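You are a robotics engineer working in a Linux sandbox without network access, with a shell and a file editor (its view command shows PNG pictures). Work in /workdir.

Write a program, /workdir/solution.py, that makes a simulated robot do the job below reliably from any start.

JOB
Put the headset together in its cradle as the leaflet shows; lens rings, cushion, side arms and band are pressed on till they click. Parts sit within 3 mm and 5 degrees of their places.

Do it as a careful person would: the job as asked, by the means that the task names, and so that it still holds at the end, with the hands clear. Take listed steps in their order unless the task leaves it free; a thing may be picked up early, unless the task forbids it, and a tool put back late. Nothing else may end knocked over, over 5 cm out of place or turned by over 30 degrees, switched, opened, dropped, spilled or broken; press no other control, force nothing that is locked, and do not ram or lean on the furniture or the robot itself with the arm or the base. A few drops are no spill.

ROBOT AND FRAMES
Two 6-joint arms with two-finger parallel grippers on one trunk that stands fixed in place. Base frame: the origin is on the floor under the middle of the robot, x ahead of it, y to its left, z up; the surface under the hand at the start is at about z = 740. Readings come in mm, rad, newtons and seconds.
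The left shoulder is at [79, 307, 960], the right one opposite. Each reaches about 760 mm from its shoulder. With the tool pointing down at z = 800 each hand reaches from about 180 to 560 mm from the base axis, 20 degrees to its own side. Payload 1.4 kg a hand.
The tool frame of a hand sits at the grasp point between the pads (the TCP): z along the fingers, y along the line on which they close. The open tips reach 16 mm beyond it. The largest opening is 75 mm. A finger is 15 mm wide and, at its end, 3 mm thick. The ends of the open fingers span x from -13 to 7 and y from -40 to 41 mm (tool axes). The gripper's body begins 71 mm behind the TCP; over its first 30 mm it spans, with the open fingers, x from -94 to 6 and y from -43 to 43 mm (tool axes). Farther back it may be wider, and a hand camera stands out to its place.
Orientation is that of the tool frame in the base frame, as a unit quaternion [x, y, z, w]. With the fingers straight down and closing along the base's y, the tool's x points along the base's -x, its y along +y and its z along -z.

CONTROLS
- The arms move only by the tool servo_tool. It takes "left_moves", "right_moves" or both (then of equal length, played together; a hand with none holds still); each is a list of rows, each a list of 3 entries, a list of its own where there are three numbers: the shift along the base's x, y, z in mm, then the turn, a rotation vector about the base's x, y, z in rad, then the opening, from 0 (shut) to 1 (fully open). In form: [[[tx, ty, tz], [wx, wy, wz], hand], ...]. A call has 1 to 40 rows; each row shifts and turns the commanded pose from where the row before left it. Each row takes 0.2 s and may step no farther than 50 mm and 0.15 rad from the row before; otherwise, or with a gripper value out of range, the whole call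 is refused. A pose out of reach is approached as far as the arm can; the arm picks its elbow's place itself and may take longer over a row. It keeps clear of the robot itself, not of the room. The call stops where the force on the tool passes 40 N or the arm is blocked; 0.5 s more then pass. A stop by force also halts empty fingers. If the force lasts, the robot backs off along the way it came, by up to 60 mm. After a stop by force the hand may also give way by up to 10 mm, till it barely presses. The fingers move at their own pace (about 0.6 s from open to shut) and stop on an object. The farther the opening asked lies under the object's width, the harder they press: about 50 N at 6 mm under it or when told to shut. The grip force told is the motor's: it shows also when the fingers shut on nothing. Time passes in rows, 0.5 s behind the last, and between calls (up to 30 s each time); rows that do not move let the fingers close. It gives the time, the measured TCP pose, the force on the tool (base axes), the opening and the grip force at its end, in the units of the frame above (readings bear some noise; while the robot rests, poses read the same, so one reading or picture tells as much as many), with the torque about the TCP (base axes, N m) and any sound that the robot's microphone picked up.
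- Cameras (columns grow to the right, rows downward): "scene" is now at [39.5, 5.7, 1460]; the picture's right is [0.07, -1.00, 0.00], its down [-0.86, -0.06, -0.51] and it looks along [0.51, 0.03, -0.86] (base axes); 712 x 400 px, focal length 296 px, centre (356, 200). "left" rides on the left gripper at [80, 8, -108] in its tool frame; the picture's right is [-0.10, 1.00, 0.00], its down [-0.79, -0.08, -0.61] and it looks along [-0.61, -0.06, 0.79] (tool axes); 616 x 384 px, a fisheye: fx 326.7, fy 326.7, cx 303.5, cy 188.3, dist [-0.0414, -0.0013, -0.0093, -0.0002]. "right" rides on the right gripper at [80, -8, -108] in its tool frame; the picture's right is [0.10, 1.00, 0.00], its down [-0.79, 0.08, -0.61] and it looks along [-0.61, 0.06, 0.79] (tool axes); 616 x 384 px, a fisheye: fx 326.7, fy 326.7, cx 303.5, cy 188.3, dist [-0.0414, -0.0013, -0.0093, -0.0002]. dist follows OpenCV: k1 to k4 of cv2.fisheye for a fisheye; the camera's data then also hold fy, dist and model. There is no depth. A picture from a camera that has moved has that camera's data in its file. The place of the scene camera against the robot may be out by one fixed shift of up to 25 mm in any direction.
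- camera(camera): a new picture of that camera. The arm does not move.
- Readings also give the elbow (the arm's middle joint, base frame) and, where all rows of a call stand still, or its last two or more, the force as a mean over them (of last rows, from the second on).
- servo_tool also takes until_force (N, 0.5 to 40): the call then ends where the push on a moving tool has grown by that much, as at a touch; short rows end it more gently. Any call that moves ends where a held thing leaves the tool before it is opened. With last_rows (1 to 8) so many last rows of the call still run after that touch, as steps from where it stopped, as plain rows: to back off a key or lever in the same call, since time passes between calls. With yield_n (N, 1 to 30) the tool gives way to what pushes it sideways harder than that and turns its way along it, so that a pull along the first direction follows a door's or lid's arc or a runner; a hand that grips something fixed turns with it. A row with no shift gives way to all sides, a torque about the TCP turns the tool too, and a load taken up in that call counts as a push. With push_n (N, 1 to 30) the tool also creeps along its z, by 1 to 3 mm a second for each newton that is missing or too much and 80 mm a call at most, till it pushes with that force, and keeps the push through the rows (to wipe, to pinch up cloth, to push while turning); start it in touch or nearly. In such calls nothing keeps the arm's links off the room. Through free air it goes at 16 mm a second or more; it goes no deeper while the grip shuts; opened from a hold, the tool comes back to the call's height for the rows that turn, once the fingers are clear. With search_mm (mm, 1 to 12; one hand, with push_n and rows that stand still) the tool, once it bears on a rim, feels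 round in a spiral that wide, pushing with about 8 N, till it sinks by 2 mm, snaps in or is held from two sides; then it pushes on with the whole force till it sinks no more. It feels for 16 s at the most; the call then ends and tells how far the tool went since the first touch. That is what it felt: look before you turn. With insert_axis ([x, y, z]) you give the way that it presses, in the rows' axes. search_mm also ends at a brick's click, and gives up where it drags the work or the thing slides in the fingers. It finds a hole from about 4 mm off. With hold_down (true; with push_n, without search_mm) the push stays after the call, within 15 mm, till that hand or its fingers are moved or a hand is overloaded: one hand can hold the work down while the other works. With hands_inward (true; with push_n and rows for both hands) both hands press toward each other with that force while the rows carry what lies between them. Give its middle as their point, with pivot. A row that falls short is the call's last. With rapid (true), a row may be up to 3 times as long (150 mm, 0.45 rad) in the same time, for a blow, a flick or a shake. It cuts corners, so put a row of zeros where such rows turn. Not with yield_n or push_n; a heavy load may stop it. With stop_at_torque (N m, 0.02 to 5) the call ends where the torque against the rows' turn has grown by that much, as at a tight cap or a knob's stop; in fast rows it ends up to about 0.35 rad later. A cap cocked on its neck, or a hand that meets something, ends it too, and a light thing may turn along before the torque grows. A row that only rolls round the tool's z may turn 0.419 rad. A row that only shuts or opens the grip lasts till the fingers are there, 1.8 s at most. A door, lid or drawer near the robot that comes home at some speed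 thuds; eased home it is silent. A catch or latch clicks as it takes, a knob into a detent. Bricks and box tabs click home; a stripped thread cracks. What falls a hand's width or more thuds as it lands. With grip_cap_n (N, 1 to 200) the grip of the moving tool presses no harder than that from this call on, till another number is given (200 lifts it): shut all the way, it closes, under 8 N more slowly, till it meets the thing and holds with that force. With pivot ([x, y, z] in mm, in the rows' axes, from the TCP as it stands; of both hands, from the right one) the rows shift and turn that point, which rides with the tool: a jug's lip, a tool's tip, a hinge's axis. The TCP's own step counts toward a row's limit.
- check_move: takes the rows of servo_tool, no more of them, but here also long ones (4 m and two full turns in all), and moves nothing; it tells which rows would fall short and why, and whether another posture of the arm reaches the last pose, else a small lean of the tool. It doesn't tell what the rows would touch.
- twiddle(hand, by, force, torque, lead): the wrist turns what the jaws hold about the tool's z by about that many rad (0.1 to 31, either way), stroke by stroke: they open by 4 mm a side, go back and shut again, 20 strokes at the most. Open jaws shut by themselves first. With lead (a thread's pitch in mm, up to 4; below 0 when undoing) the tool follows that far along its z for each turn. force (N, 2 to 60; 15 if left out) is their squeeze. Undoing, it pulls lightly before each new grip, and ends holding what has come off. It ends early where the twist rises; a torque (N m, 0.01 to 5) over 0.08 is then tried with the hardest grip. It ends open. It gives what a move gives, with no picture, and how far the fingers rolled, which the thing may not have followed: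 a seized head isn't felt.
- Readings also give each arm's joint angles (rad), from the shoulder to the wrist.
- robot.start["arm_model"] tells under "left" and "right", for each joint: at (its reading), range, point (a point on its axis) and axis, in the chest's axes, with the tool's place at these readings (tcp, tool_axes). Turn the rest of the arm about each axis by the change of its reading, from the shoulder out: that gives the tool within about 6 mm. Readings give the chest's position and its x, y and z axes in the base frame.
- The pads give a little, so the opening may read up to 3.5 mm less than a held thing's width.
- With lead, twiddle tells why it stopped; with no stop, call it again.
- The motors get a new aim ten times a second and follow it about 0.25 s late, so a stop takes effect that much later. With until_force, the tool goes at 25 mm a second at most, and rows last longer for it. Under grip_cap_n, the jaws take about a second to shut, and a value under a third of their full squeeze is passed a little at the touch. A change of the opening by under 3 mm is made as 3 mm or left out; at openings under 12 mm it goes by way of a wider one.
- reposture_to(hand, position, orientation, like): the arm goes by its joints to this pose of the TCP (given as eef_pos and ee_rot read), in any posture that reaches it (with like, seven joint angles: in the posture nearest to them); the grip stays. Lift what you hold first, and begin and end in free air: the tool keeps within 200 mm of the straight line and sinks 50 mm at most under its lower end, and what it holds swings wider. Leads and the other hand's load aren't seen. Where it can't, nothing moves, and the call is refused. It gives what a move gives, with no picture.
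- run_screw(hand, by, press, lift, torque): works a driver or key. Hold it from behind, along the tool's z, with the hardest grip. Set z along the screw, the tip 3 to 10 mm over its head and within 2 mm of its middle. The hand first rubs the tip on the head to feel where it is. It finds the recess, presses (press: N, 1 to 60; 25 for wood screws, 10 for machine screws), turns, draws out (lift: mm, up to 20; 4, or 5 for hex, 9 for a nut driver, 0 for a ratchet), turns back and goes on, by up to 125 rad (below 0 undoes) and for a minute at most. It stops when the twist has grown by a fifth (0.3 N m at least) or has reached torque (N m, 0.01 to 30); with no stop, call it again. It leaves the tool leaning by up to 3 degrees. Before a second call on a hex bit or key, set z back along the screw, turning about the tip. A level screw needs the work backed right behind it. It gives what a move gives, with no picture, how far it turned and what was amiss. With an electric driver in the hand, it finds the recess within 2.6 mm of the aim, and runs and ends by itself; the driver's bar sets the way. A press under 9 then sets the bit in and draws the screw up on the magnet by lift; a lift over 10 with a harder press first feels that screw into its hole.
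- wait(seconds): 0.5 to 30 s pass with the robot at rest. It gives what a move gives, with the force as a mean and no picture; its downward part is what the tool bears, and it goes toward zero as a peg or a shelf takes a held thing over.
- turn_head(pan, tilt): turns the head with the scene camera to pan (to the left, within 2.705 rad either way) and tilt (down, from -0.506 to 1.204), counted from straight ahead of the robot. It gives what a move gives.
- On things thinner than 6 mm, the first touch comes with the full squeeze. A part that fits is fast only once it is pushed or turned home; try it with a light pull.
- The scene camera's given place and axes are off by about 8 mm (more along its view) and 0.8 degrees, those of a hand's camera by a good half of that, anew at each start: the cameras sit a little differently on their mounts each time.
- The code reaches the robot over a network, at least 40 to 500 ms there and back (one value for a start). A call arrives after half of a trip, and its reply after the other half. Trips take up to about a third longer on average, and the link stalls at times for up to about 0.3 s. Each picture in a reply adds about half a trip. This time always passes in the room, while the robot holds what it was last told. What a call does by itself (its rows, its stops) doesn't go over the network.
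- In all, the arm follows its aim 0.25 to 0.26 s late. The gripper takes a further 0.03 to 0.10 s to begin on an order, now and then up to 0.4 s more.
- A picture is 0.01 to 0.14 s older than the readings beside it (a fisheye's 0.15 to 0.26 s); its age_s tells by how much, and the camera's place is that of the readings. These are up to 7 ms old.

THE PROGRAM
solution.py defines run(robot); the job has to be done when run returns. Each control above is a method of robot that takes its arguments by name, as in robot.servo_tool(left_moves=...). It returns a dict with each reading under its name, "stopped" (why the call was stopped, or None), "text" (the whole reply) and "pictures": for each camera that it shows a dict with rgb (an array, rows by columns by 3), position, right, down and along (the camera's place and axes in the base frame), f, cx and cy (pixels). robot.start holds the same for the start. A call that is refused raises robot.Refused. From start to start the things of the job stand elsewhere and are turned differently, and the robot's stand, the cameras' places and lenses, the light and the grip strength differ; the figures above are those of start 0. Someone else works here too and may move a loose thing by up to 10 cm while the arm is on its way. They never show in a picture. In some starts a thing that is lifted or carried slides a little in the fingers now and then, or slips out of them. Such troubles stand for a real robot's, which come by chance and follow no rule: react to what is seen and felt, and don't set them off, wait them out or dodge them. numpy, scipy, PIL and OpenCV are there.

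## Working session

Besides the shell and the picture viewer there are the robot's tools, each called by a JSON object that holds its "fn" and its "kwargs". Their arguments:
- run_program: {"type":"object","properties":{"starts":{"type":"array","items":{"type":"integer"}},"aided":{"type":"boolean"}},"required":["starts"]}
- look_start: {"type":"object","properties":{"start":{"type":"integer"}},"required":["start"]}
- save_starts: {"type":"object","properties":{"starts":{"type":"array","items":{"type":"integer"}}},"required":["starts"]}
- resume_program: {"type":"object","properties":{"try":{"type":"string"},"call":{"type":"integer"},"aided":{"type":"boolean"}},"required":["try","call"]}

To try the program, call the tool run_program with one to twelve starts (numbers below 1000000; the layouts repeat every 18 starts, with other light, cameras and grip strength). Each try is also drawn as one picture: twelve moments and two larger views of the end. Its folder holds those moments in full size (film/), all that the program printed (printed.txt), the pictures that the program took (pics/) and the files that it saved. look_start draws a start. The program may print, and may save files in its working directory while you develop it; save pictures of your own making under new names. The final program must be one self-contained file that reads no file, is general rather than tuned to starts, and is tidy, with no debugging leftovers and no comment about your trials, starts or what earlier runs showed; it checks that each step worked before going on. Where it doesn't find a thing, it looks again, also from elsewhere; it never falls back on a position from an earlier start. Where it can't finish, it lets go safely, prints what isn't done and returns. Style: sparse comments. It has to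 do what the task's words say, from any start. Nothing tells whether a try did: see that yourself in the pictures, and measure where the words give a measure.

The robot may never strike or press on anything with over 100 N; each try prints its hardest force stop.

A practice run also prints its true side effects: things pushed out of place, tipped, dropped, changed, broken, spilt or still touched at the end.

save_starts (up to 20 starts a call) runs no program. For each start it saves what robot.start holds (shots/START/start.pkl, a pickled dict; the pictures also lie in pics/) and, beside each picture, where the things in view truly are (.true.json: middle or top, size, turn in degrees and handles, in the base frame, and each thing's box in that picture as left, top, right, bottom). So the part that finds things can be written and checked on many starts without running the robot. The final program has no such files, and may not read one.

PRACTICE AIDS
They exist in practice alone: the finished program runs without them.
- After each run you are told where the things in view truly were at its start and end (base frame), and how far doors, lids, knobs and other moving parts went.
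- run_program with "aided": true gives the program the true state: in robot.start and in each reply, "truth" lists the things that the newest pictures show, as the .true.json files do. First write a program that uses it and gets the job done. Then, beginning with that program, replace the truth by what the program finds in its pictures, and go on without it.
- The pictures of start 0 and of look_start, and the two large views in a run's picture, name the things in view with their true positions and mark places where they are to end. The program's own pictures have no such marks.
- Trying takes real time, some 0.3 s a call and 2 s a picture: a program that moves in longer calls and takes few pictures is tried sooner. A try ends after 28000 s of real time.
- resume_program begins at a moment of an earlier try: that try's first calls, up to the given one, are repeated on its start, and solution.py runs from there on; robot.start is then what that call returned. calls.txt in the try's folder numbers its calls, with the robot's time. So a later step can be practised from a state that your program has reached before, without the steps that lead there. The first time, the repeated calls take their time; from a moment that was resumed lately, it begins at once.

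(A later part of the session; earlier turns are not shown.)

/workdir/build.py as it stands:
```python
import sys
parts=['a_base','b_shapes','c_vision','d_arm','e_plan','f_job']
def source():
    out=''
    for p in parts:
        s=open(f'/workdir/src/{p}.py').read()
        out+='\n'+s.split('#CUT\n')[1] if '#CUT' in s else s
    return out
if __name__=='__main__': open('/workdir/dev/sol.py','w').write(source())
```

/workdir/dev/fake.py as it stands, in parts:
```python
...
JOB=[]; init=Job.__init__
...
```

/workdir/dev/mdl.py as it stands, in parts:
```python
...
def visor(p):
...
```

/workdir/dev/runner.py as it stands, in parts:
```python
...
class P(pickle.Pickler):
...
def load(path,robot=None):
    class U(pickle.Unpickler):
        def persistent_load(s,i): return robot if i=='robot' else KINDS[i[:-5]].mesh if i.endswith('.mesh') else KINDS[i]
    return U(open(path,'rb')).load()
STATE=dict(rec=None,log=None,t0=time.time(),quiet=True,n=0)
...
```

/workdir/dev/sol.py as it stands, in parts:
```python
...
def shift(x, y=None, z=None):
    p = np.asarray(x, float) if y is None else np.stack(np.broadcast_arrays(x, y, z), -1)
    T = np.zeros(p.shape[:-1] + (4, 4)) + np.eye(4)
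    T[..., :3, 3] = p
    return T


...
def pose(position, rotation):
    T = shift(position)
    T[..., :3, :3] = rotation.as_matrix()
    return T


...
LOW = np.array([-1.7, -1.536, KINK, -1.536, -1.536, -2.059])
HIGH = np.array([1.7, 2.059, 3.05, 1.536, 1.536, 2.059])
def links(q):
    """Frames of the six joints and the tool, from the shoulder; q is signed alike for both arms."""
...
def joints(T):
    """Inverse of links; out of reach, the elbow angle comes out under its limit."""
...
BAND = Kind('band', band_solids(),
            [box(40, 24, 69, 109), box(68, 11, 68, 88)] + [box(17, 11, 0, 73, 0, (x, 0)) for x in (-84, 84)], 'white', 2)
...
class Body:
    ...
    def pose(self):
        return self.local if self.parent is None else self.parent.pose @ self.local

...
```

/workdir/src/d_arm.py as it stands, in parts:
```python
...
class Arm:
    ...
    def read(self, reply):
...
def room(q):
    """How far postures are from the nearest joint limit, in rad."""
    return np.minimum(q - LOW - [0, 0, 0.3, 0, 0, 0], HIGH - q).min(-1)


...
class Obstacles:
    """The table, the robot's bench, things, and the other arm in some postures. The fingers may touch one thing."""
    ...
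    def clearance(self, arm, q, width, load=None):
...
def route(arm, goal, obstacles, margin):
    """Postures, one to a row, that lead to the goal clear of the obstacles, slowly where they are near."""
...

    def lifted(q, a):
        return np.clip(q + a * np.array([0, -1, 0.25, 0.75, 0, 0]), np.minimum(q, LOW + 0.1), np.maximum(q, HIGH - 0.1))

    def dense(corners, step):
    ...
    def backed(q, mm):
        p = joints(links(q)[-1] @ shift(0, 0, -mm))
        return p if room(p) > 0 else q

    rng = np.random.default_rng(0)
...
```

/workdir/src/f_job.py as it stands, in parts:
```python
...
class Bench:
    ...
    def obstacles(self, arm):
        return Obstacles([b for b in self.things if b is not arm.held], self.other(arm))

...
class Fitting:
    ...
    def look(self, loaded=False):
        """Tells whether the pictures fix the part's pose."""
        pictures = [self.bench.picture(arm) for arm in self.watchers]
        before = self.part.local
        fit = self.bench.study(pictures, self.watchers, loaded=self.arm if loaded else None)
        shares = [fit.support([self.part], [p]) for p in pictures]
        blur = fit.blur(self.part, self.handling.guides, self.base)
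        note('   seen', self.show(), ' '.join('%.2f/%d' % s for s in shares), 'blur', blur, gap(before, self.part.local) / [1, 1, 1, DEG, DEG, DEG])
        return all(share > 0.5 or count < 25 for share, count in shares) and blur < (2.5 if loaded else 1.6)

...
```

```bash
cd /workdir && sed -n 330,640p src/f_job.py; cat dev/fake.py nv nt dev/ov.py dev/raw.py
```

```text
        arm.tool.pose, helper.tool.pose = poses
        helper.width = -9.
        note('  lookouts', len(Q), np.argsort(cost)[:4], np.sort(cost)[:4]); self.costs = np.sort(cost)
        return list(Q[np.argsort(cost)])

    def watch(self):
        """Takes the watching hand to its next posture."""
        self.helper.opening = OPEN
        while self.lookouts:
            if self.bench.go(self.helper, self.lookouts.pop(0)):
                self.watchers = [self.arm, self.helper]
                note('  watching', apply(inv(self.goal()), self.helper.eye.pose[:3, 3]))
                break

    def sight(self):
        for _ in range(3):
            if self.look():
                return
            self.watch()
        if not self.look():
            raise Trouble(f'the {self.part.kind.name} could not be made out in the hand')

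    def lean(self, height, force, rows=2, aside=0.):
        T = nudge(self.goal(height), np.r_[np.broadcast_to(aside, 2), 0, 0, 0, 0])
        self.arm.ramp(self.arm.leaning(T @ inv(self.part.local), -force * UP, T[:3, 3]), rows)
        note('   lean', height, force, self.show(), self.arm.reply[self.arm.name + '_contact_force'])

    def land(self):
        arm, engage = self.arm, self.engage
        guides = apply(self.part.local, self.handling.guides)
        arm.line(self.above(engage + 7), 5)
        arm.settle(self.above(engage + 7), guides, 2, 3, 2)
        self.sight()
        arm.settle(self.above(engage + 4.5), guides, 1, 2.5, 4)
        note('   before', self.show())
        sag = arm.sag
        arm.line(self.above(engage - 6), 2)
        arm.sag = sag
        arm.rock(0.015)

    def lower(self):
        """Works the part down as far as it goes without force; False if it isn't in its guides."""
        force, last = 2, np.inf
        for _ in range(6):
            sure = self.look(loaded=True)
            beside, height = self.miss()
            if not sure or beside > 3.5 or height > self.engage - 1.2:
                return False
            if height < 3:
                return True
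            force += 4 * (height > last - 2)
            if force > 12:
                return False
            last, aside = height, -3 * gap(self.goal(), self.part.pose)[:2] * (height > self.engage - 5)
            for _ in range(4):
                self.lean(max(height - 7, 0), force, 2, aside)
                self.arm.rock(0.02)
                before, height, aside = height, self.miss()[1], 0.
                if height < 3 or height > before - 3:
                    break
        return False

    def press(self):
        snaps = self.handling.snaps * self.final
        for force in (10, 15, 20, 25, 30) if snaps else (3,):
            if self.arm.snaps >= snaps > 0:
                break
            self.lean(0, force)
            self.arm.rock(0.03)
        self.lean(0, 0, 5)
        return self.arm.snaps >= min(snaps, 1)

    def release(self):
        arm, part = self.arm, self.part
        arm.held = None
        arm.grip(arm.width + 8)
        note('  opened', self.show())
        part.parent, part.local = self.base, self.seat
        arm.line(withdrawn(part.kind, arm.tool.pose), 6)

    def seated(self):
        bench, part = self.bench, self.part
        for attempt in range(2):
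            part.local = self.seat
            fit = bench.study([bench.picture(arm) for arm in self.watchers], self.watchers, {part: spread(2, 2)})
            share, count = fit.support([part])
            beside, height = self.miss()
            note('  after', self.show(), share, int(count))
            if share > 0.55 and count > 15 and beside < 2.5 and height < 3.5 - 1.5 * self.final and part.pose[2, 2] > np.cos(3 * DEG):
                return True
            self.watch()
        return False

    def run(self):
        arm, part, bench = self.arm, self.part, self.bench
        bench.travel(arm, arm.aim(self.above(self.handling.hover)))
        self.lookouts = self.plan_lookouts()
        self.watch()
        self.sight()
        arm.snaps = 0
        for _ in range(8):
            self.land()
            if self.lower() and self.press() or arm.snaps:
                break
            note('  -- again')
            arm.line(shift(0, 0, self.engage + 7 - self.miss()[1]) @ arm.tool.pose, 4)
        else:
            raise Trouble(f'the {part.kind.name} would not go on')
        self.release()
        if not self.seated():
            part.ride(None)
            raise Trouble(f'the {part.kind.name} does not sit in its place')
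        if self.final or arm.snaps:
            part.local = bench.seats[part] = self.seat


# ---------------------------------------------------------------- the job

SOCKETS = [shift(x, 0, 30.4) for x in (-SOCKET, SOCKET)]
STEPS = [(RING, [shift(x, LENS[1], 54.7) for x in (-LENS[0], LENS[0])]),
         (SPACER, [shift(0, 0, 54.3)]),
         (CUSHION, [shift(0, 0, 67)]),
         (SIDE_ARM, SOCKETS),
         (BAND, [shift(0, 0, 30.4 + TONGUE)])]

# A way to take a part and carry it to a place on a base (None: the table), where the tool ends at aim.
Plan = namedtuple('Plan', 'cost arm part grasp tool skew aim base place final', defaults=[None] * 9)


class Job(Bench):
    def takings(self, arm, part):
        handling = HANDLING[part.kind]
        return rate(arm, part.kind, part.pose, np.arange(len(handling.grasps)), Obstacles(self.things, touch=part),
                    handling.gape, 28, np.radians([0, -15, 15, -25, 25]) if part.kind is BAND else (0,))

    def puttings(self, arm, part, T, index=None):
        handling, placed = HANDLING[part.kind], Body(part.kind, T)
        return rate(arm, part.kind, T, np.arange(len(handling.grasps)) if index is None else index,
                    Obstacles([b for b in self.things if b is not part] + [placed], touch=placed), 8, handling.hover)[:2]

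    def vacant(self, part, T):
        return all(norm(b.pose[:3, 3] - T[:3, 3]) > 12 for b in self.things if b.kind is part.kind and b is not part)

    def places(self, part):
        """Where the part may be left for a while, as (base, place): clear of everything on the table, or in a hole."""
        T = flat(part.pose, part.kind)
        x, y, yaw = (v.ravel() for v in np.meshgrid(np.arange(330, 600, 45), np.arange(-450, 460, 45), np.arange(12) * np.pi / 6))
        places = shift(x, y, TABLE) @ turn('z', yaw) @ shift(*-T[:2, 3], -TABLE) @ T
        points = apply(places, part.mesh.P[::len(part.mesh.P) // 60])
        clear = Obstacles([b for b in self.things if b is not part]).distance(points, floor=False)
        places = [(None, T) for T in places[(clear > 30) & (points[..., 0].min(1) > 285)]]
        if part.kind is not SIDE_ARM:
            return places
        holes = [(self.visor, T) for T in SOCKETS] + [(b, T) for b in self.things if b.kind is BLOCK for T in SLOTS]
        return [(b, T) for b, T in holes if self.vacant(part, b.pose @ T)] + places * (part.parent is None)

    def plan(self, part, seat):
        """The best way to bring a part to its seat or, if that is easier, to a place from which it can be put on."""
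        handling, plans = HANDLING[part.kind], [Plan(np.inf)]
        if not self.vacant(part, self.visor.pose @ seat):
            return plans[0]
        takings = {arm: self.takings(arm, part) for arm in self.arms}
        seatings = {arm: self.puttings(arm, part, self.visor.pose @ seat) for arm in self.arms}

        def consider(puttings, extra, *target):
            for arm, (taking, tools, skews) in takings.items():
                cost = taking + handling.costs + puttings[arm][0] + extra
                k = cost.argmin()
                plans.append(Plan(cost[k], arm, part, k, tools[k], skews[k], puttings[arm][1][k], *target))

        consider(seatings, 0, self.visor, seat, True)
        places = self.places(part) if min(plan.cost for plan in plans) > 8 else []
        if places:
            poses = np.array([base.pose @ T if base else T for base, T in places])
            way = norm(poses[:, :3, 3] - part.pose[:3, 3]) / 250 + 1
            there, on = np.full((2, len(places)), np.inf)
            for arm in self.arms:
                index = np.flatnonzero(np.isfinite(takings[arm][0]) | np.isfinite(seatings[arm][0]))
                q = arm.solve(poses[:, None] @ part.kind.alike[:, None, None] @ handling.grasps[index])
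                ease = np.where(room(q) > 0.15, strain(q), np.inf).min(0) + handling.costs[index]
                there = np.minimum(there, (ease + takings[arm][0][index]).min(1, initial=np.inf))
                on = np.minimum(on, (ease + seatings[arm][0][index]).min(1, initial=np.inf))
            for i in np.argsort(there + np.minimum(on, 30) + way - 50 * np.array([bool(base) for base, _ in places]))[:30]:
                puttings = {arm: self.puttings(arm, part, poses[i]) for arm in self.arms}
                onward = min((puttings[arm][0] + handling.costs + seatings[arm][0]).min() for arm in self.arms)
                consider(puttings, onward + way[i], *places[i], False)
        return min(plans, key=lambda plan: plan.cost)

    def choose(self, parts, seats):
        """The next move for one of these like parts, with an eye on the one that is left; gives it with the seat."""
        options = []
        for part, seat in product(parts, seats):
            plan, was = self.plan(part, seat), (part.parent, part.local)
            part.parent, part.local = self.visor, seat
            rest = [self.plan(p, s).cost for p, s in product(parts, seats) if p is not part and s is not seat]
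            part.parent, part.local = was
            options.append((plan.cost + min(sum(rest), 100), plan, seat))
        return min(options, key=lambda option: option[0])[1:]

    def take(self, plan):
        arm, part, handling = plan.arm, plan.part, HANDLING[plan.part.kind]
        width, grip, tip = handling.widths[plan.grasp], inv(part.pose) @ plan.tool, np.array([[0, 0, 12.]])
        self.park(self.other(arm))
        arm.opening = min(width + handling.gape + 25 * abs(plan.skew), OPEN)
        self.travel(arm, arm.aim(withdrawn(part.kind, plan.tool)))
        arm.grip(arm.opening)
        body = part.chain()[-1]
        fit = self.study([self.picture(arm)], [arm], {} if body is self.cradle else {body: resting(body)})
        if fit.support([part, body])[0] < 0.55:
            raise Trouble(f'the {part.kind.name} is no longer where it was')
        tool = part.pose @ grip
        back = withdrawn(part.kind, tool)
        arm.settle(back, tip, 2, 4, 2)
        sag = arm.sag
        arm.line(nudge(tool, 0.12 * gap(tool, back)))
        if norm(gap(tool, arm.tool.pose)[:3]) < 0.12 * norm(gap(tool, back)[:3]) + 7:
            arm.settle(tool, tip, 1.5, 1.5, 4)
        note('  at grasp', gap(tool, arm.tool.pose) / [1, 1, 1, DEG, DEG, DEG], arm.reply[arm.name + '_contact_force'])
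        opening = arm.opening
        if norm(gap(tool, arm.tool.pose)[:3]) < 5:
            arm.grip(0)
        note('  width', arm.width, width, gap(tool, arm.tool.pose) / [1, 1, 1, DEG, DEG, DEG])
        if abs(arm.width + 0.7 - width) > 3.5:
            arm.sag = sag
            arm.grip(opening)
            arm.line(back)
            raise Trouble(f'the fingers missed the {part.kind.name}')
        part.ride(arm.tool)
        squared = nudge(tool, np.r_[0, 0, 0, 0, 0, -plan.skew])
        part.local = inv(squared) @ tool @ part.local
        part.local = shift(0, -apply(part.local, grip[:3, 3])[1], 0) @ part.local
        arm.held, arm.held_width = part, arm.width
        arm.held_doubt = arm.grip_doubt(1)
        arm.line(shift(0, 0, 32) @ arm.tool.pose, 5)

    def put_down(self, arm, place):
        part = arm.held
        place = min(place @ part.kind.alike, key=lambda T: strain(arm.solve(T @ inv(part.local))))
        self.travel(arm, arm.aim(shift(0, 0, 28) @ place @ inv(part.local)))
        self.study([self.picture(arm)], [arm])
        tool = place @ inv(part.local)
        arm.line(shift(0, 0, 10) @ tool, 4)
        arm.settle(shift(0, 0, 10) @ tool, np.zeros((1, 3)), 3, 2, 2)
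        sag = arm.sag
        arm.line(shift(0, 0, -6) @ tool, 2)
        arm.sag = sag
        note('  down', gap(place, part.pose) / [1, 1, 1, DEG, DEG, DEG], arm.reply[arm.name + '_contact_force'])
        arm.ramp(arm.q + sag, 3)
        self.let_go(arm, HANDLING[part.kind].gape)
        arm.line(withdrawn(part.kind, arm.tool.pose), 6)

    def let_go(self, arm, gape):
        part, arm.held = arm.held, None
        part.ride(None)
        part.pose = flat(part.pose, part.kind)
        arm.grip(arm.held_width + gape)

    def fit_next(self, kind, seats):
        parts = [b for b in self.things if b.kind is kind and b not in self.seats]
        if not parts:
            raise Trouble(f'no {kind.name} was found')
        plan, seat = self.choose(parts, seats)
        part = plan.part or parts[0]
        self.locate(part, plan.arm or self.nearest(part))
        plan = self.plan(part, seat)
        if not plan.arm:
            raise Trouble(f'no way to take the {kind.name}')
        note(kind.name, plan.arm.name, plan.cost, plan.grasp, plan.skew, 'direct' if plan.final else plan.place[:3, 3])
        self.take(plan)
        self.x = plan
        self.checkpoint('held')
        if plan.base:
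            Fitting(self, plan).run()
        else:
            self.put_down(plan.arm, plan.place)

    def checkpoint(self, tag):
        pass

    def free(self, seats):
        return [s for s in seats if all(norm(s[:3, 3] - taken[:3, 3]) > 5 for taken in self.seats.values())]

    def work(self):
        for kind, seats in STEPS:
            troubles = 0
            while self.free(seats):
                self.checkpoint('next')
                try:
                    self.fit_next(kind, self.free(seats))
                except Trouble as trouble:
                    note('TROUBLE', trouble)
                    print(trouble)
                    troubles += 1
                    for arm in self.arms:
                        if arm.held:
                            if not isinstance(trouble, Dropped):
                                raise
                            self.let_go(arm, 20)
                            arm.line(shift(0, 0, 50) @ arm.tool.pose)
                    if troubles > 2:
                        raise
        for arm in self.arms:
            self.park(arm)


def run(robot):
    job = Job(robot)
    job.survey()
    job.work()
"""A kinematic stand-in that draws its pictures from the models: catches coding slips before a real try."""
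import sys,os,pickle,copy; sys.path.insert(0,'/workdir/dev')
import runner; from runner import *
from tv import survey
class Fake:
    class Refused(Exception): pass
    def __init__(s,n):
        s.start=pickle.load(open(f'/workdir/shots/{n}/start.pkl','rb')); s.r=dict(s.start); s.n=n; s.T={}; s.w=8
    def servo_tool(s,**kw):
        for arm in JOB[0].arms:
            h=arm.name; s.T.setdefault(h,links(arm.q)[-1])
            for a,b,g in kw.get(h+'_moves',[]):
                assert norm(np.array(a))<=50 and norm(np.array(b))<=0.15,(a,b)
                s.T[h]=nudge(s.T[h],np.r_[a,b]); s.r[h+'_width']=max(g*75,s.w*(g==0))
            if h+'_moves' in kw:
                q=joints(s.T[h])
                s.r[h+'_joint angles']=np.insert(q*[-arm.sign,1,1,1,arm.sign,arm.sign]+[0,0,0,0,np.pi/2,0],2,0).tolist()
        s.r['text']='snap' if len(kw[list(kw)[0]])==12 and s.press else ''; s.r['heard']='snap'; s.r['stopped']=None; return dict(s.r)
    press=False
    def turn_head(s,**kw): return dict(s.r)
    def wait(s,**kw): return dict(s.r)
    def camera(s,camera):
        if camera=='scene': return dict(pictures=dict(scene=survey(s.n)['pic']))
        arm=JOB[0].arms[camera=='right']
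        d=dict(s.start['pictures'][camera]); p=Picture(d,Body(None,arm.tool.pose@MOUNT[camera])); scene=JOB[0].scene()
        uv=np.stack(np.meshgrid(np.arange(616.),np.arange(384.)),-1).reshape(-1,2)
        depth,ow,fa=[np.concatenate(x) for x in zip(*[cast(p.eye.pose[:3,3],r,scene) for r in np.array_split(p.rays(uv),12)])]
        col=np.zeros((len(uv),3))+PAINT_RGB[0]
        for k,b in enumerate(scene): col[ow==k]=PAINT_RGB[b.mesh.paint[fa[ow==k]]]*(0.75+0.25*b.mesh.N[fa[ow==k]]@b.pose[2,:3])[:,None]
        d['rgb']=col.reshape(384,616,3).astype(np.uint8); return dict(pictures={camera:d})
JOB=[]; init=Job.__init__
def hook(self,robot): JOB.append(self); init(self,robot)
Job.__init__=hook
take=Job.take
def take2(self,plan): self.robot.robot.w=HANDLING[plan.part.kind].widths[plan.grasp]; self.robot.robot.press=False; take(self,plan)
Job.take=take2
press=Fitting.press
def press2(self): self.bench.robot.robot.press=True; return press(self)
Fitting.press=press2
Arm.leaning=lambda s,T,force,point: s.aim(T)
sol.DRAG[:]=0
if __name__=='__main__':
    os.makedirs(f'/workdir/runs/fake{sys.argv[1]}',exist_ok=True); os.chdir(f'/workdir/runs/fake{sys.argv[1]}'); main(Fake(int(sys.argv[1])))
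#!/bin/bash
W=${W:-150} /workdir/nt $1 ${2:-0} "${3:-settle|find|study|lifted|at grasp|checkpoint}" | sed -e 's/(\([01]\.[0-9][0-9]\)[0-9]*,/(\1/' -e 's/\. / /g' -e 's/\.\]/]/g' -e 's/\.00//g'
#!/bin/bash
# nt RUN [from-call] [exclude-regex]
f=$(ls -d /workdir/runs/$1* | head -1)/notes.txt
awk -F'[][]' -v n=${2:-0} '!/^\[/ || $2>=n' $f | grep -v -E "${3:-   find|study}" | sed -e "s/'//g" -e 's/  */ /g' -e 's/\[ /[/g' | cut -c1-${W:-220}
import sys,glob,cv2,numpy as np
run=glob.glob(f'/workdir/runs/{sys.argv[1]}*')[0]; sc=float(sys.argv[2]); cols=int(sys.argv[3]); ims=[]
for n in sys.argv[4:]:
    for f in sorted(glob.glob(f'{run}/ov/{int(n.split("_")[0]):03d}_{n.split("_")[1] if "_" in n else "*"}.jpg')):
        im=cv2.resize(cv2.imread(f),None,fx=sc,fy=sc,interpolation=cv2.INTER_AREA); cv2.putText(im,f[-9:-4],(5,20),0,0.7,(0,255,255),2); ims.append(im)
H=max(i.shape[0] for i in ims); W=max(i.shape[1] for i in ims)
S=np.zeros((H*((len(ims)+cols-1)//cols),W*cols,3),np.uint8)
for i,im in enumerate(ims): S[i//cols*H:i//cols*H+im.shape[0],i%cols*W:i%cols*W+im.shape[1]]=im
cv2.imwrite('/workdir/pics/s.png',S)
# raw.py RUN scale cols call_idx[:x0,y0,x1,y1] ... : raw pictures out of the study dumps
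import sys,glob; sys.path.insert(0,'/workdir/dev')
from runner import *
run=glob.glob(f'/workdir/runs/{sys.argv[1]}*')[0]; sc=float(sys.argv[2]); cols=int(sys.argv[3]); ims=[]
for n in sys.argv[4:]:
    n,*crop=n.split(':'); c,i=map(int,n.split('_'))
    im=load(f'{run}/st/{c:03d}.pkl')[2][0][i].data['rgb'][::-1,::-1,::-1]
    if crop: x0,y0,x1,y1=map(int,crop[0].split(',')); im=im[y0:y1,x0:x1]
    im=cv2.resize(np.ascontiguousarray(im),None,fx=sc,fy=sc,interpolation=cv2.INTER_CUBIC); cv2.putText(im,n,(5,20),0,0.7,(0,255,255),2); ims.append(im)
H=max(i.shape[0] for i in ims); W=max(i.shape[1] for i in ims)
S=np.zeros((H*((len(ims)+cols-1)//cols),W*cols,3),np.uint8)
for i,im in enumerate(ims): S[i//cols*H:i//cols*H+im.shape[0],i%cols*W:i%cols*W+im.shape[1]]=im
cv2.imwrite('/workdir/pics/s.png',S)
```

```bash
cd /workdir && python3 - <<'E'
p='src/f_job.py'; s=open(p).read()
s=s.replace("and blur < (2.5 if loaded else 1.6)","and blur < (3 if self.part.kind is BAND else 1.6) + loaded")
open(p,'w').write(s)
E
python3 build.py && (time python3 dev/fake.py 0 & python3 dev/fake.py 4; wait) 2>&1 | tail -20; tail -3 runs/fake0/notes.txt runs/fake4/notes.txt
```

```text
", line 1713, in run
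    job.work()
    ~~~~~~~~^^
  File "/workdir/dev/sol.py", line 1707, in work
    self.park(arm)
    ~~~~~~~~~^^^^^
  File "/workdir/dev/sol.py", line 1174, in park
    self.travel(arm, arm.park)
    ~~~~~~~~~~~^^^^^^^^^^^^^^^
  File "/workdir/dev/sol.py", line 1170, in travel
    raise Trouble(f'no free way for the {arm.name} arm')
sol.Trouble: no free way for the right arm


real	1m57.516s
user	1m47.741s
sys	0m0.995stail: option used in invalid context -- 3
```

```bash
cd /workdir && ./nv fake0 0 | tail -32 | head -20; ls runs/fake0/ck | tail -3; tail -n 2 runs/fake4/notes.txt
```

```text
[227] watching [183.05 184.45 167.82]
[229] seen [-0.04 -0.04 43.99 -0 -0.09 -0.05] 1/125 1/220 blur 0.78 [0.05 0 -0.12 0.03 0.01 -0.01]
[232] seen [0.06 -0.11 34.93 0.01 -0.02 0.01] 1/116 1/244 blur 0.69 [-0.03 0.04 -0.09 -0 -0 -0.01]
[232] before [0.06 -0.11 34.93 0.01 -0.02 0.01]
[236] seen [0.07 -0.06 21.98 -0 0 0.02] 1/119 0.98/248 blur 0.70 [-0.02 0.02 -0.13 0.01 -0.01 0.01]
[237] lean 14.99 2 [0 0 14.99 -0 -0 0 ] [-0.5, -0.3, -0.5]
[239] lean 7.99 2 [0 0 7.99 -0 -0 0 ] [-0.5, -0.3, -0.5]
[241] lean 0.99 2 [0 0 0.99 -0 -0 0 ] [-0.5, -0.3, -0.5]
[244] seen [0.1 -0.07 0.95 -0 -0.02 -0.02] 1/120 0.99/210 blur 0.68 [0.06 0.02 -0.16 0.02 0.01 -0.02]
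[245] lean 0 10 [0 0 -0 -0 -0 0] [-0.5, -0.3, -0.5]
[247] lean 0 15 [0 0 -0 -0 -0 0] [-0.5, -0.3, -0.5]
[249] lean 0 0 [0 0 -0 -0 -0 0] [-0.5, -0.3, -0.5]
[250] opened [0 0 -0 -0 -0 0]
[253] after [-0.02 0.01 -0.1 0.01 -0 -0.03] 1 404
[254] Traceback (most recent call last):
 File "/workdir/dev/runner.py", line 63, in main
 else: sol.run(rec)
 ~~~~~~~^^^^^
 File "/workdir/dev/sol.py", line 1713, in run
 job.work()
188.pkl
215.pkl
225.pkl
[255]   after [-0.1   0.04 -0.01 -0.04  0.04 -0.07] 1.00 367
[257] end 103s real, 98s cpu
```

```bash
cd /workdir && cat >> dev/fake.py <<'E'
    P(open('final.pkl','wb')).dump(JOB[0])
E
python3 dev/fake.py 0 >/dev/null; cat > /tmp/t.py <<'E'
import sys; sys.path.insert(0,'/workdir/dev')
from runner import *
STATE['log']=sys.stdout
np.set_printoptions(precision=2)
job=load('/workdir/runs/fake0/final.pkl')
arm=job.arms[1]
print(arm.q, arm.tool.pose, arm.width, arm.opening, job.visor.pose[:3,3])
ob=job.obstacles(arm)
print(ob.clearance(arm,np.array([arm.q,arm.park]),arm.width))
for b in job.things: print(b.kind.name, b.pose[:3,3], Obstacles([b]).clearance(arm,np.array([arm.q]),arm.width))
for mm in (20,40,70): 
    p=joints(links(arm.q)[-1]@shift(0,0,-mm)); print(p,room(p),ob.clearance(arm,p[None],arm.width))
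E
python3 /tmp/t.py
```

```text
[ 0.3   0.5   2.54 -1.47  0.75  1.57] [[  0.86   0.     0.5  473.09]
 [ -0.5    0.     0.86 -88.67]
 [  0.    -1.     0.   953.88]
 [  0.     0.     0.     1.  ]] 47.0 47.0 [501.22 -38.45 739.72]
[ 3.38 60.  ]
cradle [501.35 -38.18 739.98] [60.]
visor [501.22 -38.45 739.72] [60.]
leaflet [788.26 -39.93 740.02] [60.]
spacer [501.38 -38.47 794.08] [60.]
cushion [501.2  -38.64 807.08] [60.]
band [501.14 -38.6  864.92] [3.38]
slotted block [ 495.81 -212.44  739.97] [60.]
side arm [501.53  55.58 770.24] [60.]
side arm [ 500.86 -132.62  770.02] [34.6]
band rest [ 605.84 -437.29  739.98] [60.]
lens ring [511.16 -70.45 794.25] [60.]
lens ring [511.25  -6.5  794.39] [60.]
[ 0.25  0.47  2.61 -1.51  0.79  1.57] 0.02533427022183754 [13.59]
[ 0.2   0.45  2.66 -1.55  0.84  1.57] -0.010621673609225502 [23.4]
[ 0.11  0.43  2.74 -1.6   0.93  1.57] -0.06203257246443861 [38.41]
```

```bash
cd /workdir && python3 - <<'E'
p='src/d_arm.py'; s=open(p).read()
s=s.replace("""    def lifted(q, a):
        return np.clip(q + a * np.array([0, -1, 0.25, 0.75, 0, 0]), np.minimum(q, LOW + 0.1), np.maximum(q, HIGH - 0.1))
""","""    def within(p, q):
        return np.clip(p, np.minimum(q, LOW + 0.1), np.maximum(q, HIGH - 0.1))

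    def lifted(q, a):
        return within(q + a * np.array([0, -1, 0.25, 0.75, 0, 0]), q)
""")
s=s.replace("""        p = joints(links(q)[-1] @ shift(0, 0, -mm))
        return p if room(p) > 0 else q
""","""        return within(joints(links(q)[-1] @ shift(0, 0, -mm)), q)
""")
open(p,'w').write(s)
E
python3 build.py; cat >> /tmp/t.py <<'E'
r=route(arm,arm.park,ob,28); print(None if r is None else len(r))
r=route(arm,arm.park,ob,14); print(None if r is None else len(r))
E
python3 /tmp/t.py | tail -n 2
```

```text
38
38
```

{"fn": "run_program", "kwargs": {"starts": [0,1,2,3,4,5,6,7]}}

```text
start 0: the program ran to its end; ended at 374 s after 165 calls; force stops 0; side effects: none; picture: runs/019_start0/film.png
truly, at the start (base frame, mm): spacer frame middle [436.0, 202.0, 746.0], turned 10.0 degrees; lens ring middle [386.0, -210.0, 747.0], turned 65.0 degrees; side arm middle [475.0, -214.0, 807.0], turned 24.0 degrees; lens ring middle [607.0, -246.0, 747.0], turned 18.0 degrees; side arm middle [516.0, -196.0, 807.0], turned 24.0 degrees; face cushion middle [434.0, 383.0, 754.0], turned 141.0 degrees; battery band middle [618.0, -498.0, 794.0], turned 72.0 degrees; slotted block middle [496.0, -205.0, 752.0], turned 24.0 degrees; headset visor middle [500.0, -30.0, 783.0], turned -90.0 degrees; band rest middle [608.0, -432.0, 751.0], turned -28.0 degrees
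truly, at the end (base frame, mm): spacer frame middle [499.0, -30.0, 800.0], turned -90.0 degrees; lens ring middle [509.0, -62.0, 802.0], turned 32.0 degrees; side arm middle [475.0, -214.0, 807.0], turned 24.0 degrees; lens ring middle [509.0, 2.0, 802.0], turned 60.0 degrees; side arm middle [516.0, -196.0, 807.0], turned 24.0 degrees; face cushion middle [434.0, 383.0, 754.0], turned 141.0 degrees; battery band middle [618.0, -498.0, 794.0], turned 72.0 degrees; headset visor middle [499.0, -30.0, 783.0], turned -90.0 degrees
the fingers missed the cushion
the fingers missed the cushion
the fingers missed the cushion
k()
    ~~~~~~~~^^
  File "/workdir/dev/sol.py", line 1695, in work
    self.fit_next(kind, self.free(seats))
    ~~~~~~~~~~~~~^^^^^^^^^^^^^^^^^^^^^^^^
  File "/workdir/dev/sol.py", line 1675, in fit_next
    self.take(plan)
    ~~~~~~~~~^^^^^^
  File "/workdir/dev/sol.py", line 1633, in take
    raise Trouble(f'the fingers missed the {part.kind.name}')
sol.Trouble: the fingers missed the cushion

start 1: the program ran to its end; ended at 673 s after 307 calls; force stops 0; side effects: none; picture: runs/019_start1/film.png
truly, at the start (base frame, mm): spacer frame middle [351.0, -53.0, 746.0], turned -92.0 degrees; lens ring middle [621.0, -135.0, 747.0], turned -32.0 degrees; side arm middle [460.0, -229.0, 807.0], turned 12.0 degrees; lens ring middle [355.0, -296.0, 747.0], turned -76.0 degrees; side arm middle [504.0, -219.0, 807.0], turned 12.0 degrees; face cushion middle [455.0, 264.0, 754.0], turned -122.0 degrees; battery band middle [437.0, -428.0, 798.0], turned 29.0 degrees; headset visor middle [500.0, -30.0, 783.0], turned -90.0 degrees; slotted block middle [482.0, -224.0, 752.0], turned 12.0 degrees; band rest middle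 [523.0, -415.0, 751.0], turned 8.0 degrees
truly, at the end (base frame, mm): spacer frame middle [500.0, -30.0, 800.0], turned -90.0 degrees; lens ring middle [510.0, 2.0, 802.0], turned -49.0 degrees; side arm middle [500.0, 64.0, 832.0], turned 88.0 degrees; lens ring middle [510.0, -62.0, 802.0], turned -76.0 degrees; side arm middle [499.0, -124.0, 832.0], turned 89.0 degrees; face cushion middle [500.0, -30.0, 820.0], turned -90.0 degrees; battery band middle [500.0, -30.0, 919.0], turned 90.0 degrees

start 2: the program ran to its end; ended at 746 s after 331 calls; force stops 0; side effects: loan cushion is still touched; picture: runs/019_start2/film.png
truly, at the start (base frame, mm): spacer frame middle [568.0, 189.0, 746.0], turned -175.0 degrees; lens ring middle [360.0, 39.0, 747.0], turned 110.0 degrees; side arm middle [358.0, -235.0, 807.0], turned 23.0 degrees; lens ring middle [561.0, -260.0, 747.0], turned -85.0 degrees; side arm middle [400.0, -217.0, 807.0], turned 23.0 degrees; face cushion middle [572.0, 365.0, 754.0], turned -1.0 degrees; battery band middle [511.0, -438.0, 794.0], turned 88.0 degrees; slotted block middle [379.0, -226.0, 752.0], turned 23.0 degrees; band rest middle [540.0, -377.0, 751.0], turned 20.0 degrees; headset visor middle [500.0, 20.0, 783.0], turned -90.0 degrees
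truly, at the end (base frame, mm): spacer frame middle [499.0, 20.0, 800.0], turned -90.0 degrees; lens ring middle [509.0, 52.0, 802.0], turned 100.0 degrees; side arm middle [358.0, -235.0, 807.0], turned 23.0 degrees; lens ring middle [509.0, -12.0, 802.0], turned 2.0 degrees; side arm middle [400.0, -217.0, 807.0], turned 23.0 degrees; face cushion middle [499.0, 20.0, 824.0], turned -90.0 degrees; battery band middle [511.0, -438.0, 794.0], turned 88.0 degrees; headset visor middle [499.0, 20.0, 783.0], turned -90.0 degrees; slotted block middle [379.0, -226.0, 752.0], turned 23.0 degrees; band rest middle [540.0, -377.0, 751.0], turned 20.0 degrees; leaflet middle [796.0, 117.0, 873.0], turned -95.0 degrees
the lens ring is no longer where it was
the cushion would not go on
~~~^^
  File "/workdir/dev/sol.py", line 1695, in work
    self.fit_next(kind, self.free(seats))
    ~~~~~~~~~~~~~^^^^^^^^^^^^^^^^^^^^^^^^
  File "/workdir/dev/sol.py", line 1679, in fit_next
    Fitting(self, plan).run()
    ~~~~~~~~~~~~~~~~~~~~~~~^^
  File "/workdir/dev/sol.py", line 1514, in run
    raise Trouble(f'the {part.kind.name} would not go on')
sol.Trouble: the cushion would not go on

start 3: the program ran to its end; ended at 614 s after 267 calls; force stops 0; side effects: none; picture: runs/019_start3/film.png
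truly, at the start (base frame, mm): spacer frame middle [377.0, 256.0, 746.0], turned 10.0 degrees; lens ring middle [360.0, 43.0, 747.0], turned -122.0 degrees; side arm middle [482.0, -81.0, 807.0], turned 1.0 degrees; lens ring middle [353.0, -172.0, 747.0], turned 175.0 degrees; side arm middle [527.0, -80.0, 807.0], turned 1.0 degrees; face cushion middle [398.0, 457.0, 754.0], turned 59.0 degrees; battery band middle [596.0, -338.0, 794.0], turned 83.0 degrees; slotted block middle [505.0, -81.0, 752.0], turned 1.0 degrees; band rest middle [512.0, -286.0, 751.0], turned -1.0 degrees; headset visor middle [500.0, 70.0, 783.0], turned -90.0 degrees
truly, at the end (base frame, mm): spacer frame middle [500.0, 70.0, 800.0], turned -91.0 degrees; lens ring middle [510.0, 102.0, 802.0], turned -139.0 degrees; side arm middle [501.0, 164.0, 832.0], turned -92.0 degrees; lens ring middle [509.0, 38.0, 802.0], turned 173.0 degrees; side arm middle [498.0, -24.0, 832.0], turned 88.0 degrees; face cushion middle [500.0, 70.0, 820.0], turned -91.0 degrees; battery band middle [596.0, -338.0, 794.0], turned 83.0 degrees; band rest middle [512.0, -286.0, 751.0], turned -1.0 degrees; slotted block middle [503.0, -81.0, 752.0], turned 1.0 degrees
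no free way for the right arm
no free way for the right arm
no free way for the right arm
v/sol.py", line 1675, in fit_next
    self.take(plan)
    ~~~~~~~~~^^^^^^
  File "/workdir/dev/sol.py", line 1611, in take
    self.travel(arm, arm.aim(withdrawn(part.kind, plan.tool)))
    ~~~~~~~~~~~^^^^^^^^^^^^^^^^^^^^^^^^^^^^^^^^^^^^^^^^^^^^^^^
  File "/workdir/dev/sol.py", line 1172, in travel
    raise Trouble(f'no free way for the {arm.name} arm')
sol.Trouble: no free way for the right arm

start 4: the program ran to its end; ended at 483 s after 231 calls; force stops 0; side effects: loan arm is still touched; picture: runs/019_start4/film.png
truly, at the start (base frame, mm): spacer frame middle [383.0, 305.0, 746.0], turned -161.0 degrees; lens ring middle [384.0, 25.0, 747.0], turned 126.0 degrees; side arm middle [470.0, -130.0, 807.0], turned -40.0 degrees; lens ring middle [643.0, -197.0, 747.0], turned 0.0 degrees; side arm middle [505.0, -158.0, 807.0], turned -40.0 degrees; face cushion middle [517.0, 444.0, 754.0], turned 1.0 degrees; battery band middle [602.0, -368.0, 798.0], turned 173.0 degrees; headset visor middle [500.0, 70.0, 783.0], turned -90.0 degrees; slotted block middle [487.0, -144.0, 752.0], turned -40.0 degrees
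truly, at the end (base frame, mm): spacer frame middle [500.0, 71.0, 800.0], turned -89.0 degrees; lens ring middle [510.0, 103.0, 802.0], turned 67.0 degrees; side arm middle [499.0, 165.0, 832.0], turned -88.0 degrees; lens ring middle [511.0, 39.0, 802.0], turned 48.0 degrees; side arm middle [501.0, -21.0, 865.0], turned -89.0 degrees; face cushion middle [500.0, 71.0, 820.0], turned -89.0 degrees; battery band middle [602.0, -368.0, 798.0], turned 173.0 degrees; headset visor middle [500.0, 71.0, 783.0], turned -89.0 degrees; slotted block middle [486.0, -143.0, 752.0], turned -40.0 degrees; leaflet middle [742.0, 90.0, 873.0], turned -76.0 degrees; band rest middle [570.0, -348.0, 751.0], turned 17.0 degrees
the side arm could not be made out in the hand
f, plan).run()
    ~~~~~~~~~~~~~~~~~~~~~~~^^
  File "/workdir/dev/sol.py", line 1508, in run
    self.land()
    ~~~~~~~~~^^
  File "/workdir/dev/sol.py", line 1439, in land
    self.sight()
    ~~~~~~~~~~^^
  File "/workdir/dev/sol.py", line 1427, in sight
    raise Trouble(f'the {self.part.kind.name} could not be made out in the hand')
sol.Trouble: the side arm could not be made out in the hand

start 5: the program ran to its end; ended at 565 s after 316 calls; force stops 0; side effects: loan cushion is still touched; picture: runs/019_start5/film.png
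truly, at the start (base frame, mm): spacer frame middle [357.0, 230.0, 746.0], turned -83.0 degrees; lens ring middle [403.0, -11.0, 747.0], turned 5.0 degrees; side arm middle [462.0, -159.0, 807.0], turned -1.0 degrees; lens ring middle [518.0, -25.0, 747.0], turned 179.0 degrees; side arm middle [507.0, -159.0, 807.0], turned -1.0 degrees; face cushion middle [396.0, 526.0, 754.0], turned 90.0 degrees; battery band middle [433.0, -320.0, 798.0], turned -148.0 degrees; band rest middle [461.0, -265.0, 751.0], turned 10.0 degrees; slotted block middle [485.0, -159.0, 752.0], turned -1.0 degrees; headset visor middle [500.0, 120.0, 783.0], turned -90.0 degrees
truly, at the end (base frame, mm): spacer frame middle [500.0, 121.0, 800.0], turned -90.0 degrees; lens ring middle [509.0, 153.0, 802.0], turned -45.0 degrees; side arm middle [462.0, -159.0, 807.0], turned -1.0 degrees; lens ring middle [510.0, 89.0, 802.0], turned 174.0 degrees; side arm middle [507.0, -159.0, 807.0], turned -1.0 degrees; face cushion middle [499.0, 121.0, 834.0], turned -89.0 degrees; battery band middle [433.0, -320.0, 798.0], turned -148.0 degrees; headset visor middle [500.0, 121.0, 783.0], turned -89.0 degrees; slotted block middle [485.0, -159.0, 752.0], turned -1.0 degrees; leaflet middle [756.0, 6.0, 873.0], turned -92.0 degrees; band rest middle [461.0, -265.0, 751.0], turned 10.0 degrees
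the cushion would not go on
~~~^^
  File "/workdir/dev/sol.py", line 1695, in work
    self.fit_next(kind, self.free(seats))
    ~~~~~~~~~~~~~^^^^^^^^^^^^^^^^^^^^^^^^
  File "/workdir/dev/sol.py", line 1679, in fit_next
    Fitting(self, plan).run()
    ~~~~~~~~~~~~~~~~~~~~~~~^^
  File "/workdir/dev/sol.py", line 1514, in run
    raise Trouble(f'the {part.kind.name} would not go on')
sol.Trouble: the cushion would not go on

start 6: the program ran to its end; ended at 702 s after 310 calls; force stops 0; side effects: loan cushion is still touched; picture: runs/019_start6/film.png
truly, at the start (base frame, mm): spacer frame middle [474.0, 222.0, 746.0], turned -4.0 degrees; lens ring middle [303.0, -174.0, 747.0], turned 89.0 degrees; side arm middle [474.0, -168.0, 807.0], turned 31.0 degrees; lens ring middle [399.0, 57.0, 747.0], turned 131.0 degrees; side arm middle [513.0, -145.0, 807.0], turned 31.0 degrees; face cushion middle [398.0, 390.0, 754.0], turned -111.0 degrees; battery band middle [459.0, -422.0, 798.0], turned -29.0 degrees; headset visor middle [500.0, 20.0, 783.0], turned -90.0 degrees; band rest middle [392.0, -365.0, 751.0], turned 2.0 degrees; slotted block middle [494.0, -156.0, 752.0], turned 31.0 degrees; leaflet middle [693.0, -2.0, 873.0], turned -92.0 degrees
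truly, at the end (base frame, mm): spacer frame middle [499.0, 20.0, 800.0], turned -90.0 degrees; lens ring middle [509.0, -12.0, 802.0], turned 43.0 degrees; side arm middle [474.0, -168.0, 807.0], turned 31.0 degrees; lens ring middle [509.0, 52.0, 802.0], turned 73.0 degrees; side arm middle [513.0, -145.0, 807.0], turned 31.0 degrees; face cushion middle [501.0, 19.0, 835.0], turned 90.0 degrees; battery band middle [459.0, -422.0, 798.0], turned -29.0 degrees; headset visor middle [499.0, 20.0, 783.0], turned -90.0 degrees; slotted block middle [494.0, -156.0, 752.0], turned 31.0 degrees; leaflet middle [693.0, -2.0, 873.0], turned -92.0 degrees; band rest middle [392.0, -365.0, 751.0], turned 2.0 degrees
the cushion would not go on
~~~^^
  File "/workdir/dev/sol.py", line 1695, in work
    self.fit_next(kind, self.free(seats))
    ~~~~~~~~~~~~~^^^^^^^^^^^^^^^^^^^^^^^^
  File "/workdir/dev/sol.py", line 1679, in fit_next
    Fitting(self, plan).run()
    ~~~~~~~~~~~~~~~~~~~~~~~^^
  File "/workdir/dev/sol.py", line 1514, in run
    raise Trouble(f'the {part.kind.name} would not go on')
sol.Trouble: the cushion would not go on

start 7: the program ran to its end; ended at 622 s after 309 calls; force stops 0; side effects: none; picture: runs/019_start7/film.png
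truly, at the start (base frame, mm): spacer frame middle [459.0, 309.0, 746.0], turned 1.0 degrees; lens ring middle [369.0, -2.0, 747.0], turned 7.0 degrees; side arm middle [576.0, -66.0, 807.0], turned 13.0 degrees; lens ring middle [502.0, -25.0, 747.0], turned -96.0 degrees; side arm middle [620.0, -56.0, 807.0], turned 13.0 degrees; face cushion middle [401.0, 487.0, 754.0], turned 8.0 degrees; battery band middle [382.0, -345.0, 798.0], turned -146.0 degrees; band rest middle [402.0, -290.0, 751.0], turned 8.0 degrees; headset visor middle [500.0, 120.0, 783.0], turned -90.0 degrees; slotted block middle [598.0, -61.0, 752.0], turned 13.0 degrees
truly, at the end (base frame, mm): spacer frame middle [499.0, 119.0, 800.0], turned -90.0 degrees; lens ring middle [509.0, 151.0, 802.0], turned -8.0 degrees; side arm middle [499.0, 213.0, 832.0], turned -90.0 degrees; lens ring middle [509.0, 87.0, 802.0], turned -98.0 degrees; side arm middle [499.0, 25.0, 832.0], turned 89.0 degrees; face cushion middle [499.0, 119.0, 820.0], turned -90.0 degrees; battery band middle [499.0, 119.0, 919.0], turned -91.0 degrees
```

```bash
cd /workdir; ./nv 019_start0 128 'settle|   find|lifted|checkpoint' | head -40; echo; ./nv 019_start7 255 | head -50
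```

```text
[130] study {cradle: 0.96/263 0.96/197, visor: 0.48/224 0.46/219, spacer: 0.77/334 0.93/429, side a: 1/6 0.69/36, lens r: 0.86/93 0.76/80} [1.6 0.7
[130] seen [-0.3 -0.2 0.2 0 0.3 -0.1] 0.77/334 0.93/429 blur 0.53 [-0.1 -0 0 0 -0 -0 ]
[131] lean 0 3 [-1.7 -0.7 -0.5 0.1 0.3 -0.2] [-0.4, -1.1, 4.0]
[133] lean 0 0 [-0.2 -0.5 -0.1 0 0.1 -0.1] [0.1, -0.1, 0.3]
[134] opened [-0.9 -1.3 -0.1 -0 0.1 -0.2]
[137] study {cradle: 0.98/219 0.98/196, visor: 0.54/218 0.66/156, spacer: 0.82/446 0.96/486, side a: 0.89/27 0.78/33, lens r: 0.95/94 0.75/81} [1 1 
[137] after [0.6 -0.2 0.1 -0 0.1 -0.1] 0.89 933
[140] refound cushion [-1 1.9 -1.4]
[140] study {} [-0 -0 0.9 -0.4 -0.2 0 ]
[140] cushion left 5.12 171 0 direct
[143] study {} [-0.4 0.3 0.1 0.3 -0.3 -0 ]
[144] at grasp [1.2 -0.6 15.6 0.1 -0.4 -0.1] [-1.1, 0.1, 3.3]
[144] width 25 9 [1.2 -0.6 15.6 0.1 -0.4 -0.1]
[146] TROUBLE the fingers missed the cushion
[148] refound cushion [0.6 -1.3 0.2]
[148] study {} [0 -0 -0.1 -0.1 -0 0 ]
[148] cushion left 5.13 171 0 direct
[151] study {} [0.1 -0.1 -0 0.2 -0.1 -0 ]
[154] at grasp [0.7 -0.5 13.8 -0.2 -0.4 -0 ] [-3.7, -1.5, 3.2]
[154] width 25 9 [0.7 -0.5 13.8 -0.2 -0.4 -0 ]
[156] TROUBLE the fingers missed the cushion
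[158] refound cushion [0.9 -1 0.7]
[158] study {} [0 -0 -0.7 0 0.1 -0 ]
[158] cushion left 5.12 171 0 direct
[161] study {} [0.1 -0.1 0.3 0.1 -0.1 -0 ]
[163] at grasp [0.8 -0.7 13.6 -0.3 -0.1 0 ] [1.4, 1.1, 1.9]
[163] width 25.20 9 [0.8 -0.7 13.6 -0.3 -0.1 0 ]
[165] TROUBLE the fingers missed the cushion
[165] Traceback (most recent call last):
 File "/workdir/dev/runner.py", line 63, in main
 else: sol.run(rec)
 ~~~~~~~^^^^^
 File "/workdir/dev/sol.py", line 1715, in run
 job.work()
 ~~~~~~~~^^
 File "/workdir/dev/sol.py", line 1695, in work
 self.fit_next(kind, self.free(seats))
 ~~~~~~~~~~~~~^^^^^^^^^^^^^^^^^^^^^^^^
 File "/workdir/dev/sol.py", line 1675, in fit_next
 self.take(plan)

[255] after [-0.1 0.1 0.6 -0.1 0.2 1 ] 0.91 190
[258] refound band [-4.9 -3.1 0.7]
[258] band right 4.15 27 0 direct
[268] width 41.50 42.60 [0.9 -0.2 0.6 0.1 -0 -0.1]
[270] lookouts 36 [35 19 2 0] [12 12.2 12.5 13.1]
[271] watching [-70.6 273 118.4]
[273] seen [-9.4 4.9 35.5 -0.7 1.7 -0.9] 0.83/87 0.83/194 blur 1.41 [0.1 0.9 1.9 -0 -0.2 0.5]
[278] seen [-0.9 4 36.4 0.3 -0.3 0.1] 0.85/92 0.85/200 blur 1.26 [-0.1 0.1 0.1 -0 -0 0 ]
[282] before [-1.4 -0.7 30.6 -0.2 0.3 -0 ]
[286] hunt band [[0.84, 92.64], [0.69, 226.78]] 52.38 52.63
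[286] hunt band [[0.84, 92.64], [0.69, 226.78]] 52.38 52.53
[286] hunt None [[0.69, 226.78]] 52.38 52.23
[286] seen [1.1 0.2 20.3 0 0.5 -0.1] 0.84/92 0.70/226 blur 1.66 [-0.1 0.1 0.1 -0.1 -0.1 0 ]
[287] lean 13.29 2 [0.8 -0.1 12.4 -0.2 -0.4 -0.3] [2.3, 1.0, 0.6]
[289] lean 4.29 2 [0.7 -0.3 3.9 -0.6 -0.3 -0.4] [0.5, -0.3, -0.3]
[292] hunt band [[0.84, 92.64], [0.68, 234.0]] 51.28 51.30
[292] hunt band [[0.84, 92.64], [0.68, 234.0]] 51.28 51.52
[292] hunt None [[0.68, 234.0]] 51.28 50.92
[292] seen [2.1 -0.1 1.9 -0.5 0.1 -0.2] 0.84/92 0.67/234 blur 1.77 [0 -0 -0 -0 0 -0]
[293] lean 0 10 [-0.5 -0.5 -2.4 -0.5 0.5 -0.5] [2.0, 0.3, 7.7]
[295] lean 0 15 [-1.1 -1.4 -4.1 -0.7 0.8 -0.7] [2.5, 0.9, 15.1]
[296] heard snap
[296] !! right [] stopped in row 12 (right hand): the arm was blocked; the commanded pose is now the measured one 41.50
[297] !! right [] stopped in row 6 (right hand): the arm was blocked; the commanded pose is now the measured one 41.50
[297] lean 0 20 [-0.3 3 -1.1 0.5 0.5 0.2] [-1.6, 0.0, 1.5]
[299] !! right [] stopped in row 8 (right hand): the arm was blocked; the commanded pose is now the measured one 41.50
[299] lean 0 25 [0.2 2.8 -1.3 0.4 0.4 0.2] [-6.6, -2.6, -0.7]
[301] !! right [] stopped in row 9 (right hand): the arm was blocked; the commanded pose is now the measured one 41.50
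[301] lean 0 30 [1.3 4 -1 0.8 0.4 0.9] [-6.7, -3.4, 1.4]
[303] lean 0 0 [-0.2 3.7 -0.3 0.3 0.2 0.8] [5.6, 2.8, 3.6]
[304] opened [-0.8 -5 -10.8 -1.6 0.9 -0.6]
[307] hunt band [[0.84, 112.3], [0.71, 236.82]] 52.13 52.13
[307] after [1.1 0.3 0.4 -0 0.3 -0.7] 0.75 349
[309] end 921s real, 113s cpu
```

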